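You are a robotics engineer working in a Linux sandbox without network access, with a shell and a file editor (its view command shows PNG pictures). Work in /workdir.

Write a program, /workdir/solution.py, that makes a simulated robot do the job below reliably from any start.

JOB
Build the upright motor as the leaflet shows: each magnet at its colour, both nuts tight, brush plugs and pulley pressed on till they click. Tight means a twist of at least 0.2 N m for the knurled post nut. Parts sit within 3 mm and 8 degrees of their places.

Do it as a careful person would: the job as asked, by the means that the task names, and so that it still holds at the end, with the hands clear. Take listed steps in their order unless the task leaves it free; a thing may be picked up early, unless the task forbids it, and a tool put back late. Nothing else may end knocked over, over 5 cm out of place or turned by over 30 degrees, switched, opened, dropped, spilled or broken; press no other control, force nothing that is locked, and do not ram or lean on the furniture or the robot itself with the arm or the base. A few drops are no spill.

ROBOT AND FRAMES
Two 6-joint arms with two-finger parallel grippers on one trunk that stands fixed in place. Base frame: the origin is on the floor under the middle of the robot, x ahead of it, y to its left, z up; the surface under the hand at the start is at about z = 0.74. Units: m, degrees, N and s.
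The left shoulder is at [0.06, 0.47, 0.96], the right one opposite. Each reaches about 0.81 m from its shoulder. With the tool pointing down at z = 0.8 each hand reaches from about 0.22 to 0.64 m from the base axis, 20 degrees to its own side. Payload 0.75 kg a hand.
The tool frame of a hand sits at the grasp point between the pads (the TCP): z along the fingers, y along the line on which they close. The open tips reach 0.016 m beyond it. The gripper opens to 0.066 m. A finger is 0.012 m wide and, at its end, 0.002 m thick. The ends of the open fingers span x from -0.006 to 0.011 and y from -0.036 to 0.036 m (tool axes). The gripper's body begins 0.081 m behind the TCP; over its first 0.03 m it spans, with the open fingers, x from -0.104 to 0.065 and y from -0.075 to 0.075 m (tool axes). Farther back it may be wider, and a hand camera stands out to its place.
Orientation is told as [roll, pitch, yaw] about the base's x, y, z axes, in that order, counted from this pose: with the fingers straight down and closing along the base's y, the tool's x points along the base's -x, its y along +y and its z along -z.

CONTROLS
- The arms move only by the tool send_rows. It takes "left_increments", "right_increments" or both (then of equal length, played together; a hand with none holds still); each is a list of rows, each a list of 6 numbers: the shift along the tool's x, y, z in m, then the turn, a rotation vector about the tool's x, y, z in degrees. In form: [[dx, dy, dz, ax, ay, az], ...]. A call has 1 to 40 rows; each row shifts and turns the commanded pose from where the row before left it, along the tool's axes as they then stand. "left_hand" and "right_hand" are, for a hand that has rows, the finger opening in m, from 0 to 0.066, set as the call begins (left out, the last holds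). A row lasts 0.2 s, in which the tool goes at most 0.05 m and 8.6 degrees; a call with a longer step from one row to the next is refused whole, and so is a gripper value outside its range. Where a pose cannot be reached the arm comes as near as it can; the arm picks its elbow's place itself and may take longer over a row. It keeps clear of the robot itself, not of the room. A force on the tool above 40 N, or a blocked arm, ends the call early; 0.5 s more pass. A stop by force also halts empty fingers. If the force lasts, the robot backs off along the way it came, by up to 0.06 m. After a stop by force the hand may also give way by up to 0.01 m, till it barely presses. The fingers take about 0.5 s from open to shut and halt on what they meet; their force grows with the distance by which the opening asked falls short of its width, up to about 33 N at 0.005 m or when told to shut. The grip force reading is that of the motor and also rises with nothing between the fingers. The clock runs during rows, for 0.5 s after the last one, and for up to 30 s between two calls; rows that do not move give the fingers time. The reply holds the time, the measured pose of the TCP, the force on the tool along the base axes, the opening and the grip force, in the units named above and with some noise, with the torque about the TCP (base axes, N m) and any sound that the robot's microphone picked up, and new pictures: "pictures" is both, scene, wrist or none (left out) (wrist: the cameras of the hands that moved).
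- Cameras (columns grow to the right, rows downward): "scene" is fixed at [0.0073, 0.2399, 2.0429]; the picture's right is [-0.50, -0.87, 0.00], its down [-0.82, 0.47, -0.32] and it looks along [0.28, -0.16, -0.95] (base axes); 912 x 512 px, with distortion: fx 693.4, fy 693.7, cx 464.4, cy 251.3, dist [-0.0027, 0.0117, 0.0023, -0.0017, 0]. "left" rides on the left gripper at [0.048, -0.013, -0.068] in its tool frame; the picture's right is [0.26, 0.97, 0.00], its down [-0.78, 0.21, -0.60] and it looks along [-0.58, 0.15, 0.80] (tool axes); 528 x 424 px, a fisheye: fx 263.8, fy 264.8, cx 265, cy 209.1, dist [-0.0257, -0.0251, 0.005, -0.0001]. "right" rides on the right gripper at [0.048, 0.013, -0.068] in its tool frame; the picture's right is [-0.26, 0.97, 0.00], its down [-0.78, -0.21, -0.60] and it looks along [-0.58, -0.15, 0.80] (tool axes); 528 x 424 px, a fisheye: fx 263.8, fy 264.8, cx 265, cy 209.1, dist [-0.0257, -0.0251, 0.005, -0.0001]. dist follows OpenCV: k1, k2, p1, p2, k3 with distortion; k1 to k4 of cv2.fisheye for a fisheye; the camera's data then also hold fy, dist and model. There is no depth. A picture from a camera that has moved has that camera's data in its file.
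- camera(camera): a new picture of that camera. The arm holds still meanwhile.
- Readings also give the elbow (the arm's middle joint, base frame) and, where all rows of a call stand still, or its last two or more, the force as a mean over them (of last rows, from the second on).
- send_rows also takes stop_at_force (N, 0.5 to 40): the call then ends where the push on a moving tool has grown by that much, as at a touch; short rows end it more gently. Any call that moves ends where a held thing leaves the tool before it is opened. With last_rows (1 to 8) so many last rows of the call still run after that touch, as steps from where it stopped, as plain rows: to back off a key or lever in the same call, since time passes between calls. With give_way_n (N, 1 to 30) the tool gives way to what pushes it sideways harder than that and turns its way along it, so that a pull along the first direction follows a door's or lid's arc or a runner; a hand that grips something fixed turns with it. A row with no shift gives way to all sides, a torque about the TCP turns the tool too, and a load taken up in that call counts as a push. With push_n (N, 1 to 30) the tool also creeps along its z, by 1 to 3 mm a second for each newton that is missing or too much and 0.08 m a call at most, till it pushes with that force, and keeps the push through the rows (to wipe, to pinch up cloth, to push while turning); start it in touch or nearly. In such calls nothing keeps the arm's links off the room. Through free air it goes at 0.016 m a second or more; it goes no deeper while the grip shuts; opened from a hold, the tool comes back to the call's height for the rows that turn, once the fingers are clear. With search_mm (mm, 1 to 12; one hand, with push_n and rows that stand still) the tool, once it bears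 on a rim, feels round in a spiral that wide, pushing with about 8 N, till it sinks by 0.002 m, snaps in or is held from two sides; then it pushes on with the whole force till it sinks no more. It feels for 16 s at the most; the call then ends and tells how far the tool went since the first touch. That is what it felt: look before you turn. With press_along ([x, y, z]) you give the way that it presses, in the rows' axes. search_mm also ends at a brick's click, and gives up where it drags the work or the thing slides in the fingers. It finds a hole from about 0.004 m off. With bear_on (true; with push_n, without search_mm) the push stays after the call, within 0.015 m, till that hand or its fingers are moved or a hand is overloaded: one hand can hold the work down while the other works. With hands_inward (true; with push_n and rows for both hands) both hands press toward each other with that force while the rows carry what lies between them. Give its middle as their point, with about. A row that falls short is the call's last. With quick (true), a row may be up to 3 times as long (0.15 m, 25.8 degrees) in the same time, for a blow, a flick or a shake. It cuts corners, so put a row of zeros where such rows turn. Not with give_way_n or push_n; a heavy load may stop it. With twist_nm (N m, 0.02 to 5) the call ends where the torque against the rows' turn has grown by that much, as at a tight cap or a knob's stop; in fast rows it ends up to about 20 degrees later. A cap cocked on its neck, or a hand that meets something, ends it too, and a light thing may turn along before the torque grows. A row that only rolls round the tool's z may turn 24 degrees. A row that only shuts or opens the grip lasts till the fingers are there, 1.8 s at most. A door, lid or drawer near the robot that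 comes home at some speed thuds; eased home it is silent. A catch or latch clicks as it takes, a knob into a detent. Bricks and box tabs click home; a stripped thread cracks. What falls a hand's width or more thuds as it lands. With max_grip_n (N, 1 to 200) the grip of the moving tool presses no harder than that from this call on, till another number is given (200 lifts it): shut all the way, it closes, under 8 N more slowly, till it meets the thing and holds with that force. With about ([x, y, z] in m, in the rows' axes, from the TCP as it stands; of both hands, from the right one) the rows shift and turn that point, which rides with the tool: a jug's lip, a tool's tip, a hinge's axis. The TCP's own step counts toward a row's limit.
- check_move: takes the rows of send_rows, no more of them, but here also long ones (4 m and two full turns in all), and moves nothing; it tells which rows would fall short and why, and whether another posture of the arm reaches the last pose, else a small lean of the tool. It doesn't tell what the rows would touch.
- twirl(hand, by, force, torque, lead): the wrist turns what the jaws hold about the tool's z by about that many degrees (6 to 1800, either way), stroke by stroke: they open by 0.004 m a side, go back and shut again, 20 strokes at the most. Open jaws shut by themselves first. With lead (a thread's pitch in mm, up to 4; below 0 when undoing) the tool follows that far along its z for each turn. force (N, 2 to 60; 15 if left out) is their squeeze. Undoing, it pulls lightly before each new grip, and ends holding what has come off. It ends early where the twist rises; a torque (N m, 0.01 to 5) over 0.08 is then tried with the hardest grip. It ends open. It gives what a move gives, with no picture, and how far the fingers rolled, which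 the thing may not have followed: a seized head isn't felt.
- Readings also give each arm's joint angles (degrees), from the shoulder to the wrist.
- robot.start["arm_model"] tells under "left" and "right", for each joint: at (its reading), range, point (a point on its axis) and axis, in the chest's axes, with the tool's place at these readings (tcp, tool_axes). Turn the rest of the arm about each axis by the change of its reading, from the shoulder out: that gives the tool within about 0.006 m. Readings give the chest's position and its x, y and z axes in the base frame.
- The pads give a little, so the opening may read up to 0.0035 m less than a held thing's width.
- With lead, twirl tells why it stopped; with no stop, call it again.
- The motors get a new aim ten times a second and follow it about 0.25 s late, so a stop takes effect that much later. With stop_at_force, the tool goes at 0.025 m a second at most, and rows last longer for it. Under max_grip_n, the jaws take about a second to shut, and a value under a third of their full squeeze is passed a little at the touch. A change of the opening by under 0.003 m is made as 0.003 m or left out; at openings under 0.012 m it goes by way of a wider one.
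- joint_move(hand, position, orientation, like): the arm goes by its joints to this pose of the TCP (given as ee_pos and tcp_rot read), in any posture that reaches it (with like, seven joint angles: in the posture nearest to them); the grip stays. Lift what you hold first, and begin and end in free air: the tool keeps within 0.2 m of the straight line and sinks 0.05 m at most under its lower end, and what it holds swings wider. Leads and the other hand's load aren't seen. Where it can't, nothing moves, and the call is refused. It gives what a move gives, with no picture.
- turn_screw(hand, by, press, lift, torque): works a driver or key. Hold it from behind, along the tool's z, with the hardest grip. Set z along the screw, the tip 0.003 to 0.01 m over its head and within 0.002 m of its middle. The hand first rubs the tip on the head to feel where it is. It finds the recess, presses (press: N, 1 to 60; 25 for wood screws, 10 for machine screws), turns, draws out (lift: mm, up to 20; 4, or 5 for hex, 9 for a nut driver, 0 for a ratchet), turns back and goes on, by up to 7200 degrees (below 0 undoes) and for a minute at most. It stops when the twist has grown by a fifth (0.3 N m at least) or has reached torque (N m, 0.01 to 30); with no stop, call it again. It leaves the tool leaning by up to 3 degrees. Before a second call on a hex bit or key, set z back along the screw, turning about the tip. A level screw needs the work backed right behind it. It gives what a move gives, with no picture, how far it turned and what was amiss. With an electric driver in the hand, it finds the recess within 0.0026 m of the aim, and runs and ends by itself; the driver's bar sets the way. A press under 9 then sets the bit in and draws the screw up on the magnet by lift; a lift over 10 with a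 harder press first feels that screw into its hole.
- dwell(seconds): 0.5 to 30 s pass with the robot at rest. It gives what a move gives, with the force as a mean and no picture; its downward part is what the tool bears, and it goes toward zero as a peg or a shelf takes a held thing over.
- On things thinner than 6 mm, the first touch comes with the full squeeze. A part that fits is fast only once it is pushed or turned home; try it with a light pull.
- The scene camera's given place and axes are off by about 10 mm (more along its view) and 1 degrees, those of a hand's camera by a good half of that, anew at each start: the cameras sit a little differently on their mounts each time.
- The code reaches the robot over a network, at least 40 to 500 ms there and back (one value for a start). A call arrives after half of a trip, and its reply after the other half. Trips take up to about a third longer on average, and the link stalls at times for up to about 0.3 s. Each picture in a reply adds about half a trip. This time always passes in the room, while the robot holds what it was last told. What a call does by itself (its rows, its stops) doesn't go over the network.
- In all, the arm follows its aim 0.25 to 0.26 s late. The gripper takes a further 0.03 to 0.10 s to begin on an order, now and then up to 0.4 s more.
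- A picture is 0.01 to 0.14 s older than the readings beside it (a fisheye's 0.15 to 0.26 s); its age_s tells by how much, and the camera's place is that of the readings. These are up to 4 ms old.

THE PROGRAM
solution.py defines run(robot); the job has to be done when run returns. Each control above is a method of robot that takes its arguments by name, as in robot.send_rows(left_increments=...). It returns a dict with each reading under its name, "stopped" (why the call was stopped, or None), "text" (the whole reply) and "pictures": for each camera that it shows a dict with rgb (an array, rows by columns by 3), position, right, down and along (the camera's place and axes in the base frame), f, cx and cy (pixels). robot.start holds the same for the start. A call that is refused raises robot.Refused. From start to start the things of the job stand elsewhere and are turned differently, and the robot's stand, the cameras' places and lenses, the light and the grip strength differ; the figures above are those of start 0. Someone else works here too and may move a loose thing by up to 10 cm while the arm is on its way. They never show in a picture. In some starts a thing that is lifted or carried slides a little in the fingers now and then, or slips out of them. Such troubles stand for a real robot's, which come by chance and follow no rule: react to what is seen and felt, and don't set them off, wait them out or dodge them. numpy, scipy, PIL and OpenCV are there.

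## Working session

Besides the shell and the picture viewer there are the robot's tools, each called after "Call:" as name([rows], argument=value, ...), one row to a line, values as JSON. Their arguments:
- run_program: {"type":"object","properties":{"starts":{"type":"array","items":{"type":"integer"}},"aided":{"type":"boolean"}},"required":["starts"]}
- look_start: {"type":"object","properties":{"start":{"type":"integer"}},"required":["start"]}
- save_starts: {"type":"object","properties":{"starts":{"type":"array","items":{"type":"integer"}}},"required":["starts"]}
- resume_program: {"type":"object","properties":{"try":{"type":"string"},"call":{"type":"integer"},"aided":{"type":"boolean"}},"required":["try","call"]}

Start 0 reads:
time_s: 0.0
left_ee_pos: [0.3724, 0.1878, 1.0136]
left_tcp_rot: [0.8, 1.0, -0.2]
left_wrist_force: [-1.0, 0.0, -0.1]
left_torque: [0.01, -0.01, 0.01]
left_gripper_width: 0.066
left_finger_force: 0.0
left_joint angles: [42.0, 13.2, 0.0, 81.6, 0.1, 86.5, 41.8]
left_elbow: [0.154, 0.3848, 1.2381]
right_ee_pos: [0.3323, -0.1183, 1.0207]
right_tcp_rot: [-1.1, 0.8, 0.4]
right_wrist_force: [-0.1, 0.0, -0.1]
right_torque: [0.02, 0.01, 0.01]
right_gripper_width: 0.066
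right_finger_force: 0.0
right_joint angles: [52.3, 18.0, 0.0, 73.2, 0.0, 90.1, 51.8]
right_elbow: [0.152, -0.352, 1.2271]
chest position: [-0.0, 0.0, 0.9601]
chest axes: [[1.0, 0.0004, 0.0], [-0.0004, 1.0, 0.0], [0.0, 0.0, 1.0]]
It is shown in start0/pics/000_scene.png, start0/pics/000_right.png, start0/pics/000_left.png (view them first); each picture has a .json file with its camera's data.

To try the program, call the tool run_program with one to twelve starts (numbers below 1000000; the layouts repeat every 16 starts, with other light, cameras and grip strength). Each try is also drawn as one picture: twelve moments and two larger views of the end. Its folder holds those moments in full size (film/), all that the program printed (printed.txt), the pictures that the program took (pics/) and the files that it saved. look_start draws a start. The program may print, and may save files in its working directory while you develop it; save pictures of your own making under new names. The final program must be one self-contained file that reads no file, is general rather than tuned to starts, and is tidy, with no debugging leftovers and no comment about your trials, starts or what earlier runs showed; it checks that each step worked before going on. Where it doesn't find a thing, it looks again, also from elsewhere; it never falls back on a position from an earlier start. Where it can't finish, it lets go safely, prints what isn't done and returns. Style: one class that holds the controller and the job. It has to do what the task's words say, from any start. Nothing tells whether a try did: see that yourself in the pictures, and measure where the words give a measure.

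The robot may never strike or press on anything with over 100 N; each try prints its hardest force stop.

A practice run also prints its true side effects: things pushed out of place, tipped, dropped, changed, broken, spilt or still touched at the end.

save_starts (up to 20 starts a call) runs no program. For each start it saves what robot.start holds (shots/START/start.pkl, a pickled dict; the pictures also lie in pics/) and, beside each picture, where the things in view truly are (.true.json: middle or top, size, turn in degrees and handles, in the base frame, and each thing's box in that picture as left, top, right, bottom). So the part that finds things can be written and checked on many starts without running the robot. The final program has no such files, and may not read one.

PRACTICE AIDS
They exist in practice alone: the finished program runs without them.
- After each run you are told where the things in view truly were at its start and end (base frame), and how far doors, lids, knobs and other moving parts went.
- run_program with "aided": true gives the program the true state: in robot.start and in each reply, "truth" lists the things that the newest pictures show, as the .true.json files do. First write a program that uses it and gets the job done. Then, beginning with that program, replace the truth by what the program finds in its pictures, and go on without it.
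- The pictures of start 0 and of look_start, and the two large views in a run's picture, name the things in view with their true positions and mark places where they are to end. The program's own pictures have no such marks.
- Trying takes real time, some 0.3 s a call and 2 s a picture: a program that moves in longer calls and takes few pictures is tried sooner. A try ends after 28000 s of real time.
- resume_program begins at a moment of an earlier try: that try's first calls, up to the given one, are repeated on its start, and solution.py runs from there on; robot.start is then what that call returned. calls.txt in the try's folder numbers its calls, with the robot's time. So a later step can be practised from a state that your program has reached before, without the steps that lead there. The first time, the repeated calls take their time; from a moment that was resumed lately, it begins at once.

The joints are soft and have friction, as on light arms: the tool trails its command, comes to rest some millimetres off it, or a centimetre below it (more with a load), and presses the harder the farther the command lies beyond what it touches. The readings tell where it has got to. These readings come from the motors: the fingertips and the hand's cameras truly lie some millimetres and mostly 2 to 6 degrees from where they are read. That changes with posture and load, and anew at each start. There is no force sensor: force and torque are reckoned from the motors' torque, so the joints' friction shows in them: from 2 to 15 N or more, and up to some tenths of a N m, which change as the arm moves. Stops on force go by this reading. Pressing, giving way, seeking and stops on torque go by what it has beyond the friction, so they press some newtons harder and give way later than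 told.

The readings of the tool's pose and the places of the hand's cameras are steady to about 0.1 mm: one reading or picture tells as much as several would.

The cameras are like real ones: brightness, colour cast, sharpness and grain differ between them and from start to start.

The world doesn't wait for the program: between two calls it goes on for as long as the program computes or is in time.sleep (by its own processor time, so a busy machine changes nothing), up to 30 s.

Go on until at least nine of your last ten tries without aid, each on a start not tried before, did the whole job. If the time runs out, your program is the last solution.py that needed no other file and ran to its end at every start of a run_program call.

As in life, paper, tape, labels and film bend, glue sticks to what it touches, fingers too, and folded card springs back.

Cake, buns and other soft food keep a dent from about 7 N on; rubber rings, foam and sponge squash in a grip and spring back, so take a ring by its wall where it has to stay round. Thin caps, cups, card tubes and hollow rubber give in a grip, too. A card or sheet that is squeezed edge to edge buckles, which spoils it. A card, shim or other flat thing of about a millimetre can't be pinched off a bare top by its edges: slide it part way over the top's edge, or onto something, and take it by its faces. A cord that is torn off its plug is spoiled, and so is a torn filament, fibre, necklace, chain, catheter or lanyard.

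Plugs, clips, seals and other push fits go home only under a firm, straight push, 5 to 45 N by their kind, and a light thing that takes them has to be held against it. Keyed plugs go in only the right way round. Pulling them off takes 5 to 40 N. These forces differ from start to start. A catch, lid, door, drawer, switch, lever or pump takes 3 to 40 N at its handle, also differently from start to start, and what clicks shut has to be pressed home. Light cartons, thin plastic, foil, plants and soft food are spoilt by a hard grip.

```bash
cd /workdir; ls -laR . | head -50; cat start0/pics/*.json; nproc; free -g; python3 -V; pip list 2>/dev/null
```

```text
.:
total 16
drwxr-xr-x  4 agent agent 4096 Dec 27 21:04 .
drwxr-xr-x 22 root  root  4096 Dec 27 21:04 ..
drwxr-xr-x  2 agent agent 4096 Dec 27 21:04 pics
drwxr-xr-x  3 agent agent 4096 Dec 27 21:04 start0

./pics:
total 8
drwxr-xr-x 2 agent agent 4096 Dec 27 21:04 .
drwxr-xr-x 4 agent agent 4096 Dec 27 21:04 ..

./start0:
total 12
drwxr-xr-x 3 agent agent 4096 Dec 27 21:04 .
drwxr-xr-x 4 agent agent 4096 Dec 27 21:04 ..
drwxr-xr-x 2 agent agent 4096 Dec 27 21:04 pics

./start0/pics:
total 1412
drwxr-xr-x 2 agent agent   4096 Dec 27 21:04 .
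drwxr-xr-x 3 agent agent   4096 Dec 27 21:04 ..
-rw-r--r-- 1 agent agent    274 Jan  1  1970 000_left.json
-rw-r--r-- 1 agent agent 339432 Jan  1  1970 000_left.png
-rw-r--r-- 1 agent agent    274 Jan  1  1970 000_right.json
-rw-r--r-- 1 agent agent 343837 Jan  1  1970 000_right.png
-rw-r--r-- 1 agent agent    277 Jan  1  1970 000_scene.json
-rw-r--r-- 1 agent agent 738777 Jan  1  1970 000_scene.png
{"position": [0.3256, 0.1747, 1.0824], "right": [-0.2534, 0.9672, 0.0173], "down": [0.786, 0.1953, 0.5865], "along": [0.5639, 0.1622, -0.8097], "f": 263.8, "cx": 265.0, "cy": 209.1, "fy": 264.8, "dist": [-0.0257, -0.0251, 0.005, -0.0001], "model": "fisheye", "age_s": 0.204}{"position": [0.285, -0.1043, 1.0884], "right": [0.2491, 0.9682, -0.0217], "down": [0.785, -0.1888, 0.5901], "along": [0.5673, -0.164, -0.807], "f": 263.8, "cx": 265.0, "cy": 209.1, "fy": 264.8, "dist": [-0.0257, -0.0251, 0.005, -0.0001], "model": "fisheye", "age_s": 0.218}{"position": [0.0073, 0.2399, 2.0429], "right": [-0.4994, -0.8664, 0.0], "down": [-0.8216, 0.4736, -0.3174], "along": [0.275, -0.1585, -0.9483], "f": 693.4, "cx": 464.4, "cy": 251.3, "fy": 693.7, "dist": [-0.0027, 0.0117, 0.0023, -0.0017, 0], "model": "radial", "age_s": 0.055}2
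               total        used        free      shared  buff/cache   available
Mem:               3           0           3           0           0           3
Swap:              0           0           0
Python 3.13.15
```

View /workdir/start0/pics/000_scene.png

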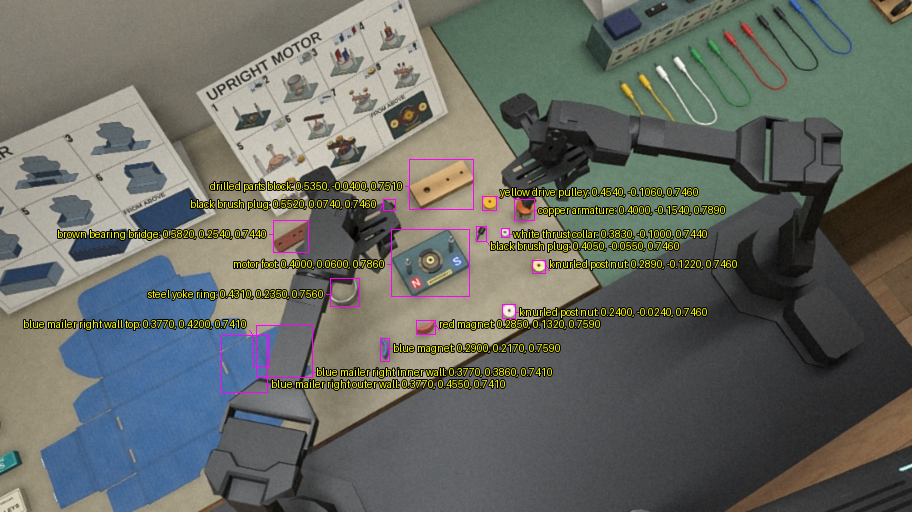

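View /workdir/start0/pics/000_right.png

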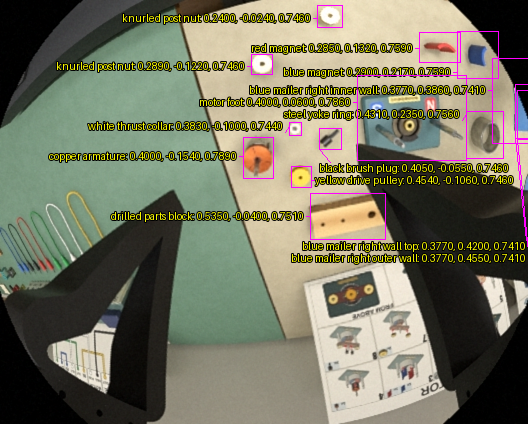

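View /workdir/start0/pics/000_left.png

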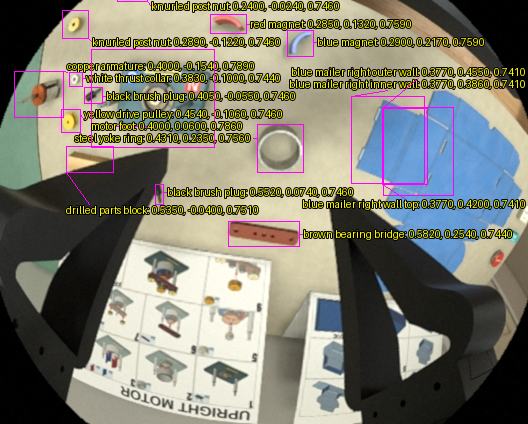

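Call:
save_starts(starts=[0,1,2,3,4,5,6,7,8,9,10,11,12,13,14,15])

```text
shots/0: start.pkl, pics/000_scene.true.json, pics/000_right.true.json, pics/000_left.true.json
shots/1: start.pkl, pics/000_scene.true.json, pics/000_right.true.json, pics/000_left.true.json
shots/2: start.pkl, pics/000_scene.true.json, pics/000_right.true.json, pics/000_left.true.json
shots/3: start.pkl, pics/000_scene.true.json, pics/000_right.true.json, pics/000_left.true.json
shots/4: start.pkl, pics/000_scene.true.json, pics/000_right.true.json, pics/000_left.true.json
shots/5: start.pkl, pics/000_scene.true.json, pics/000_right.true.json, pics/000_left.true.json
shots/6: start.pkl, pics/000_scene.true.json, pics/000_right.true.json, pics/000_left.true.json
shots/7: start.pkl, pics/000_scene.true.json, pics/000_right.true.json, pics/000_left.true.json
shots/8: start.pkl, pics/000_scene.true.json, pics/000_right.true.json, pics/000_left.true.json
shots/9: start.pkl, pics/000_scene.true.json, pics/000_right.true.json, pics/000_left.true.json
shots/10: start.pkl, pics/000_scene.true.json, pics/000_right.true.json, pics/000_left.true.json
shots/11: start.pkl, pics/000_scene.true.json, pics/000_right.true.json, pics/000_left.true.json
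shots/12: start.pkl, pics/000_scene.true.json, pics/000_right.true.json, pics/000_left.true.json
shots/13: start.pkl, pics/000_scene.true.json, pics/000_right.true.json, pics/000_left.true.json
shots/14: start.pkl, pics/000_scene.true.json, pics/000_right.true.json, pics/000_left.true.json
shots/15: start.pkl, pics/000_scene.true.json, pics/000_right.true.json, pics/000_left.true.json
```

Call:
look_start(start=1)

```text
time_s: 0.0
left_ee_pos: [0.3359, 0.1116, 1.0324]
left_tcp_rot: [1.1, 0.8, -0.1]
left_wrist_force: [0.0, -0.3, -1.0]
left_torque: [0.0, 0.01, 0.04]
left_gripper_width: 0.066
left_finger_force: 0.1
left_joint angles: [52.4, 19.7, 0.0, 68.4, 0.0, 93.2, 52.2]
left_elbow: [0.1559, 0.345, 1.2219]
right_ee_pos: [0.2678, -0.1104, 1.0771]
right_tcp_rot: [-0.9, 0.6, 0.4]
right_wrist_force: [-0.1, -0.2, -0.4]
right_torque: [-0.02, -0.02, -0.01]
right_gripper_width: 0.066
right_finger_force: 0.0
right_joint angles: [60.0, 12.1, 0.0, 70.9, 0.1, 98.0, 59.6]
right_elbow: [0.1209, -0.3651, 1.2408]
chest position: [-0.0001, -0.0003, 0.96]
chest axes: [[1.0, 0.0004, 0.0], [-0.0004, 1.0, 0.0], [0.0, 0.0, 1.0]]
pictures: runs/002_start1/pics/000_scene.png, runs/002_start1/pics/000_right.png, runs/002_start1/pics/000_left.png
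```

```bash
cd /workdir; ls -R shots/0 runs; cat shots/0/pics/000_scene.true.json; python3 -c "
import pickle
d=pickle.load(open('shots/0/start.pkl','rb'))
for k,v in d.items():
    if k!='pictures': print(k, v)
print({k:{a:(b if a!='rgb' else b.shape) for a,b in v.items()} for k,v in d['pictures'].items()})
"; python3 -c "import cv2,scipy,numpy,PIL;print(cv2.__version__,scipy.__version__,numpy.__version__,PIL.__version__)"; python3 -c "import matplotlib"; python3 -c "import torch"; which gcc g++ cc
```

```text
runs:
002_start1

runs/002_start1:
pics

runs/002_start1/pics:
000_left.json
000_left.png
000_right.json
000_right.png
000_scene.json
000_scene.png

shots/0:
pics
start.pkl

shots/0/pics:
000_left.json
000_left.png
000_left.true.json
000_right.json
000_right.png
000_right.true.json
000_scene.json
000_scene.png
000_scene.true.json
{"time_s": 0.0, "things": [{"name": "steel yoke ring", "centre": [0.431, 0.235, 0.756], "size": [0.058, 0.058, 0.032], "yaw": 164.0, "tilt": 0, "foot_top_z": [0.74, 0.772], "box": [330, 278, 359, 306]}, {"name": "red magnet", "centre": [0.285, 0.132, 0.759], "size": [0.012, 0.037, 0.039], "yaw": 174.0, "tilt": 0, "foot_top_z": [0.74, 0.779], "box": [416, 320, 435, 334]}, {"name": "blue magnet", "centre": [0.29, 0.217, 0.759], "size": [0.012, 0.037, 0.039], "yaw": -110.0, "tilt": 0, "foot_top_z": [0.74, 0.779], "box": [380, 338, 389, 361]}, {"name": "copper armature", "centre": [0.4, -0.154, 0.789], "size": [0.036, 0.036, 0.098], "yaw": 65.0, "tilt": 0, "foot_top_z": [0.74, 0.838], "box": [514, 199, 534, 220]}, {"name": "white thrust collar", "centre": [0.383, -0.1, 0.744], "size": [0.015, 0.015, 0.008], "yaw": -161.0, "tilt": 0, "foot_top_z": [0.74, 0.748], "box": [501, 228, 509, 237]}, {"name": "brown bearing bridge", "centre": [0.582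, 0.254, 0.744], "size": [0.116, 0.028, 0.008], "yaw": -86.0, "tilt": 0, "foot_top_z": [0.74, 0.748], "box": [273, 220, 308, 252]}, {"name": "knurled post nut", "centre": [0.24, -0.024, 0.746], "size": [0.025, 0.025, 0.013], "yaw": -50.0, "tilt": 0, "foot_top_z": [0.74, 0.753], "box": [502, 304, 515, 318]}, {"name": "knurled post nut", "centre": [0.289, -0.122, 0.746], "size": [0.025, 0.025, 0.013], "yaw": 43.0, "tilt": 0, "foot_top_z": [0.74, 0.753], "box": [532, 260, 545, 273]}, {"name": "black brush plug", "centre": [0.552, 0.074, 0.746], "size": [0.013, 0.013, 0.031], "yaw": 16.0, "tilt": 90, "foot_top_z": [0.74, 0.753], "box": [383, 199, 395, 210]}, {"name": "black brush plug", "centre": [0.405, -0.055, 0.746], "size": [0.013, 0.013, 0.031], "yaw": 123.0, "tilt": 90, "foot_top_z": [0.74, 0.753], "box": [476, 226, 486, 241]}, {"name": "yellow drive pulley", "centre": [0.454, -0.106, 0.746], "size": [0.028, 0.028, 0.012], "yaw": -49.0, "tilt": 0, "foot_top_z": [0.74, 0.752], "box": [482, 196, 496, 210]}, {"name": "motor foot", "centre": [0.4, 0.06, 0.786], "size": [0.13, 0.09, 0.092], "yaw": -90.0, "tilt": 0, "foot_top_z": [0.74, 0.832], "box": [391, 229, 469, 296]}, {"name": "blue mailer right inner wall", "centre": [0.377, 0.386, 0.741], "handles": [[0.377, 0.363, 0.741]], "moves": "turns", "axis": [-1.0, 0.0, 0.0], "pivot": [0.377, 0.417, 0.741], "now": 0.0, "shut_open": [90.0, 0.0], "box": [256, 325, 312, 377]}, {"name": "drilled parts block", "centre": [0.535, -0.04, 0.751], "size": [0.124, 0.05, 0.022], "yaw": -90.0, "tilt": 0, "foot_top_z": [0.74, 0.762], "box": [409, 159, 473, 209]}, {"name": "blue mailer right wall top", "centre": [0.377, 0.42, 0.741], "moves": "turns", "axis": [-1.0, 0.0, 0.0], "pivot": [0.377, 0.424, 0.741], "now": 0.0, "shut_open": [90.0,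 0.0], "box": [253, 335, 269, 366]}, {"name": "blue mailer right outer wall", "centre": [0.377, 0.455, 0.741], "moves": "turns", "axis": [-1.0, 0.0, 0.0], "pivot": [0.377, 0.487, 0.741], "now": 0.0, "shut_open": [90.0, 0.0], "box": [221, 335, 267, 392]}]}stopped None
text time_s: 0.0
left_ee_pos: [0.3724, 0.1878, 1.0136]
left_tcp_rot: [0.8, 1.0, -0.2]
left_wrist_force: [-1.0, 0.0, -0.1]
left_torque: [0.01, -0.01, 0.01]
left_gripper_width: 0.066
left_finger_force: 0.0
left_joint angles: [42.0, 13.2, 0.0, 81.6, 0.1, 86.5, 41.8]
left_elbow: [0.154, 0.3848, 1.2381]
right_ee_pos: [0.3323, -0.1183, 1.0207]
right_tcp_rot: [-1.1, 0.8, 0.4]
right_wrist_force: [-0.1, 0.0, -0.1]
right_torque: [0.02, 0.01, 0.01]
right_gripper_width: 0.066
right_finger_force: 0.0
right_joint angles: [52.3, 18.0, 0.0, 73.2, 0.0, 90.1, 51.8]
right_elbow: [0.152, -0.352, 1.2271]
chest position: [-0.0, 0.0, 0.9601]
chest axes: [[1.0, 0.0004, 0.0], [-0.0004, 1.0, 0.0], [0.0, 0.0, 1.0]]
time_s 0.0
left_ee_pos [0.3724, 0.1878, 1.0136]
left_tcp_rot [0.8, 1.0, -0.2]
left_wrist_force [-1.0, 0.0, -0.1]
left_torque [0.01, -0.01, 0.01]
left_gripper_width 0.066
left_finger_force 0.0
left_joint angles [42.0, 13.2, 0.0, 81.6, 0.1, 86.5, 41.8]
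left_elbow [0.154, 0.3848, 1.2381]
right_ee_pos [0.3323, -0.1183, 1.0207]
right_tcp_rot [-1.1, 0.8, 0.4]
right_wrist_force [-0.1, 0.0, -0.1]
right_torque [0.02, 0.01, 0.01]
right_gripper_width 0.066
right_finger_force 0.0
right_joint angles [52.3, 18.0, 0.0, 73.2, 0.0, 90.1, 51.8]
right_elbow [0.152, -0.352, 1.2271]
chest position [-0.0, 0.0, 0.9601]
chest axes [[1.0, 0.0004, 0.0], [-0.0004, 1.0, 0.0], [0.0, 0.0, 1.0]]
arm_model {'left': {'at': [42.05, 13.23, 0.0, 81.57, 0.09, 86.46, 41.8], 'range': [[-175.0, 175.0], [-104.0, 70.0], [0.0, 0.0], [2.0, 178.0], [-175.0, 175.0], [-105.0, 126.0], [-175.0, 175.0]], 'point': [[0.06, 0.47, -0.0481], [0.06, 0.47, 0.0], [0.06, 0.47, 0.0], [0.154, 0.3852, 0.2784], [0.302, 0.2517, 0.2617], [0.376, 0.185, 0.2533], [0.3742, 0.1864, 0.1486]], 'axis': [[0.0, 0.0, -1.0], [0.6698, 0.7426, 0.0], [0.0, 0.0, 0.0], [0.6698, 0.7426, 0.0], [-0.74, 0.6674, 0.0837], [0.6697, 0.7427, -0.0016], [0.0174, -0.0135, 0.9998]], 'slides': [False, False, False, False, False, False, False], 'tcp': [0.3726, 0.1877, 0.0536], 'tool_axes': [[-0.9999, 0.0033, 0.0166], [0.0035, 0.9999, 0.0134], [-0.0166, 0.0135, -0.9998]]}, 'right': {'at': [52.27, 18.04, 0.0, 73.18, -0.04, 90.13, 51.85], 'range': [[-175.0, 175.0], [-104.0, 70.0], [0.0, 0.0], [2.0, 178.0], [-175.0, 175.0], [-105.0, 126.0], [-175.0, 175.0]], 'point': [[0.06, -0.47, -0.048], [0.06, -0.47, 0.0], [0.06, -0.47, 0.0], [0.1515, -0.3517, 0.2668], [0.2739, -0.1936, 0.2625], [0.335, -0.1145, 0.2604], [0.3336, -0.1165, 0.1557]], 'axis': [[0.0, 0.0, 1.0], [-0.7909, 0.6119, 0.0], [0.0, 0.0, 0.0], [-0.7909, 0.6119, 0.0], [0.6118, 0.7907, -0.0214], [-0.7909, 0.6119, -0.0007], [-0.014, -0.0192, -0.9997]], 'slides': [False, False, False, False, False, False, False], 'tcp': [0.3323, -0.1183, 0.0607], 'tool_axes': [[-0.9999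, -0.0065, 0.0133], [-0.0068, 0.9998, -0.0191], [-0.0132, -0.0192, -0.9997]]}}
{'scene': {'position': array([0.0073, 0.2399, 2.0429]), 'right': array([-0.4994, -0.8664,  0.    ]), 'down': array([-0.8216,  0.4736, -0.3174]), 'along': array([ 0.275 , -0.1585, -0.9483]), 'f': 693.4, 'cx': 464.4, 'cy': 251.3, 'fy': 693.7, 'dist': array([-0.0027,  0.0117,  0.0023, -0.0017,  0.    ]), 'model': 'radial', 'age_s': 0.055, 'rgb': (512, 912, 3)}, 'right': {'position': array([ 0.285 , -0.1043,  1.0884]), 'right': array([ 0.2491,  0.9682, -0.0217]), 'down': array([ 0.785 , -0.1888,  0.5901]), 'along': array([ 0.5673, -0.164 , -0.807 ]), 'f': 263.8, 'cx': 265.0, 'cy': 209.1, 'fy': 264.8, 'dist': array([-0.0257, -0.0251,  0.005 , -0.0001]), 'model': 'fisheye', 'age_s': 0.218, 'rgb': (424, 528, 3)}, 'left': {'position': array([0.3256, 0.1747, 1.0824]), 'right': array([-0.2534,  0.9672,  0.0173]), 'down': array([0.786 , 0.1953, 0.5865]), 'along': array([ 0.5639,  0.1622, -0.8097]), 'f': 263.8, 'cx': 265.0, 'cy': 209.1, 'fy': 264.8, 'dist': array([-0.0257, -0.0251,  0.005 , -0.0001]), 'model': 'fisheye', 'age_s': 0.204, 'rgb': (424, 528, 3)}}
4.12.0 1.16.1 2.3.5 12.3.0Traceback (most recent call last):
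  File "<string>", line 1, in <module>
    import matplotlib
ModuleNotFoundError: No module named 'matplotlib'
Traceback (most recent call last):
  File "<string>", line 1, in <module>
    import torch
ModuleNotFoundError: No module named 'torch'
which: no gcc in (/usr/local/sbin:/usr/local/bin:/usr/sbin:/usr/bin:/sbin:/bin)
which: no g++ in (/usr/local/sbin:/usr/local/bin:/usr/sbin:/usr/bin:/sbin:/bin)
which: no cc in (/usr/local/sbin:/usr/local/bin:/usr/sbin:/usr/bin:/sbin:/bin)
```

View /workdir/runs/002_start1/pics/000_scene.png

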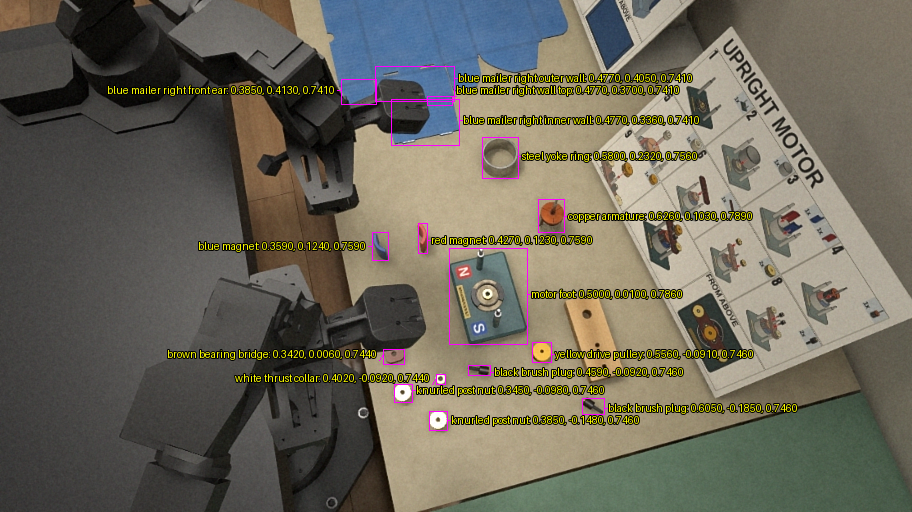

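```bash
cd /workdir; mkdir -p v; python3 -c "
import cv2,numpy as np,json
ims=[cv2.imread(f'shots/{i}/pics/000_scene.png') for i in range(16)]
print([im.shape for im in ims])
for k in range(4):
    s=[cv2.putText(ims[4*k+j].copy(),str(4*k+j),(10,30),0,1,(0,0,255),2) for j in range(4)]
    cv2.imwrite(f'v/sc{k}.png',np.vstack([np.hstack(s[:2]),np.hstack(s[2:])]))
for i in range(16):
    print(i,open(f'shots/{i}/pics/000_scene.json').read())
"
```

```text
[(512, 912, 3), (512, 912, 3), (512, 912, 3), (512, 912, 3), (512, 912, 3), (512, 912, 3), (512, 912, 3), (512, 912, 3), (512, 912, 3), (512, 912, 3), (512, 912, 3), (512, 912, 3), (512, 912, 3), (512, 912, 3), (512, 912, 3), (512, 912, 3)]
0 {"position": [0.0073, 0.2399, 2.0429], "right": [-0.4994, -0.8664, 0.0], "down": [-0.8216, 0.4736, -0.3174], "along": [0.275, -0.1585, -0.9483], "f": 693.4, "cx": 464.4, "cy": 251.3, "fy": 693.7, "dist": [-0.0027, 0.0117, 0.0023, -0.0017, 0], "model": "radial", "age_s": 0.055}
1 {"position": [0.3829, -0.2572, 1.7146], "right": [0.9692, -0.2463, 0.0], "down": [-0.2309, -0.9086, -0.3481], "along": [0.0857, 0.3374, -0.9374], "f": 657.1, "cx": 464.4, "cy": 251.3, "fy": 657.3, "dist": [-0.0027, 0.0117, 0.0023, -0.0017, 0], "model": "radial", "age_s": 0.128}
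2 {"position": [0.2876, 0.2255, 1.7384], "right": [-0.7682, -0.6402, 0.0], "down": [-0.6206, 0.7447, -0.2455], "along": [0.1572, -0.1886, -0.9694], "f": 693.4, "cx": 464.4, "cy": 251.3, "fy": 693.7, "dist": [-0.0027, 0.0117, 0.0023, -0.0017, 0], "model": "radial", "age_s": 0.036}
3 {"position": [0.2683, 0.1219, 1.7095], "right": [-0.3236, -0.9462, 0.0], "down": [-0.9372, 0.3205, -0.1376], "along": [0.1302, -0.0445, -0.9905], "f": 514.1, "cx": 464.4, "cy": 251.3, "fy": 514.3, "dist": [-0.0027, 0.0117, 0.0023, -0.0017, 0], "model": "radial", "age_s": 0.094}
4 {"position": [0.0867, 0.1725, 2.0756], "right": [0.0376, -0.9993, 0.0], "down": [-0.9733, -0.0366, -0.2267], "along": [0.2265, 0.0085, -0.974], "f": 693.4, "cx": 464.4, "cy": 251.3, "fy": 693.7, "dist": [-0.0027, 0.0117, 0.0023, -0.0017, 0], "model": "radial", "age_s": 0.04}
5 {"position": [0.1719, 0.3711, 2.0404], "right": [-0.8105, -0.5857, 0.0], "down": [-0.5616, 0.7772, -0.2837], "along": [0.1662, -0.23, -0.9589], "f": 693.4, "cx": 464.4, "cy": 251.3, "fy": 693.7, "dist": [-0.0027, 0.0117, 0.0023, -0.0017, 0], "model": "radial", "age_s": 0.117}
6 {"position": [-0.1306, -0.0441, 2.0314], "right": [0.166, -0.9861, 0.0], "down": [-0.9142, -0.1539, -0.375], "along": [0.3698, 0.0623, -0.927], "f": 693.4, "cx": 464.4, "cy": 251.3, "fy": 693.7, "dist": [-0.0027, 0.0117, 0.0023, -0.0017, 0], "model": "radial", "age_s": 0.036}
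7 {"position": [0.1117, -0.0477, 2.0518], "right": [-0.1143, -0.9935, 0.0], "down": [-0.9734, 0.112, -0.2], "along": [0.1987, -0.0229, -0.9798], "f": 693.4, "cx": 464.4, "cy": 251.3, "fy": 693.7, "dist": [-0.0027, 0.0117, 0.0023, -0.0017, 0], "model": "radial", "age_s": 0.114}
8 {"position": [0.0804, -0.1478, 1.682], "right": [0.4498, -0.8931, 0.0], "down": [-0.8549, -0.4306, -0.2892], "along": [0.2583, 0.1301, -0.9573], "f": 464.0, "cx": 464.4, "cy": 251.3, "fy": 464.2, "dist": [-0.0027, 0.0117, 0.0023, -0.0017, 0], "model": "radial", "age_s": 0.109}
9 {"position": [0.2785, 0.0384, 1.7462], "right": [-0.5359, -0.8443, 0.0], "down": [-0.8333, 0.529, -0.1607], "along": [0.1357, -0.0861, -0.987], "f": 507.1, "cx": 464.4, "cy": 251.3, "fy": 507.2, "dist": [-0.0027, 0.0117, 0.0023, -0.0017, 0], "model": "radial", "age_s": 0.091}
10 {"position": [0.0812, 0.1209, 1.7122], "right": [-0.5085, -0.8611, 0.0], "down": [-0.8167, 0.4823, -0.3167], "along": [0.2727, -0.161, -0.9485], "f": 481.0, "cx": 464.4, "cy": 251.3, "fy": 481.2, "dist": [-0.0027, 0.0117, 0.0023, -0.0017, 0], "model": "radial", "age_s": 0.069}
11 {"position": [0.1299, 0.7169, 1.3615], "right": [-0.9096, -0.4154, 0.0], "down": [-0.2416, 0.5291, -0.8134], "along": [0.3379, -0.7399, -0.5817], "f": 693.4, "cx": 464.4, "cy": 251.3, "fy": 693.7, "dist": [-0.0027, 0.0117, 0.0023, -0.0017, 0], "model": "radial", "age_s": 0.114}
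12 {"position": [0.2104, 0.153, 1.7649], "right": [-0.715, -0.6992, 0.0], "down": [-0.6585, 0.6734, -0.3359], "along": [0.2349, -0.2402, -0.9419], "f": 559.5, "cx": 464.4, "cy": 251.3, "fy": 559.8, "dist": [-0.0027, 0.0117, 0.0023, -0.0017, 0], "model": "radial", "age_s": 0.101}
13 {"position": [0.1412, 0.1256, 1.6748], "right": [0.0792, -0.9969, 0.0], "down": [-0.9354, -0.0743, -0.3456], "along": [0.3445, 0.0274, -0.9384], "f": 562.1, "cx": 464.4, "cy": 251.3, "fy": 562.3, "dist": [-0.0027, 0.0117, 0.0023, -0.0017, 0], "model": "radial", "age_s": 0.026}
14 {"position": [0.1251, -0.3278, 1.6879], "right": [0.7879, -0.6158, 0.0], "down": [-0.5623, -0.7195, -0.4075], "along": [0.2509, 0.3211, -0.9132], "f": 673.3, "cx": 464.4, "cy": 251.3, "fy": 673.6, "dist": [-0.0027, 0.0117, 0.0023, -0.0017, 0], "model": "radial", "age_s": 0.031}
15 {"position": [-0.0166, 0.3226, 1.9967], "right": [-0.5433, -0.8396, 0.0], "down": [-0.7655, 0.4953, -0.4107], "along": [0.3448, -0.2231, -0.9118], "f": 693.4, "cx": 464.4, "cy": 251.3, "fy": 693.7, "dist": [-0.0027, 0.0117, 0.0023, -0.0017, 0], "model": "radial", "age_s": 0.102}
```

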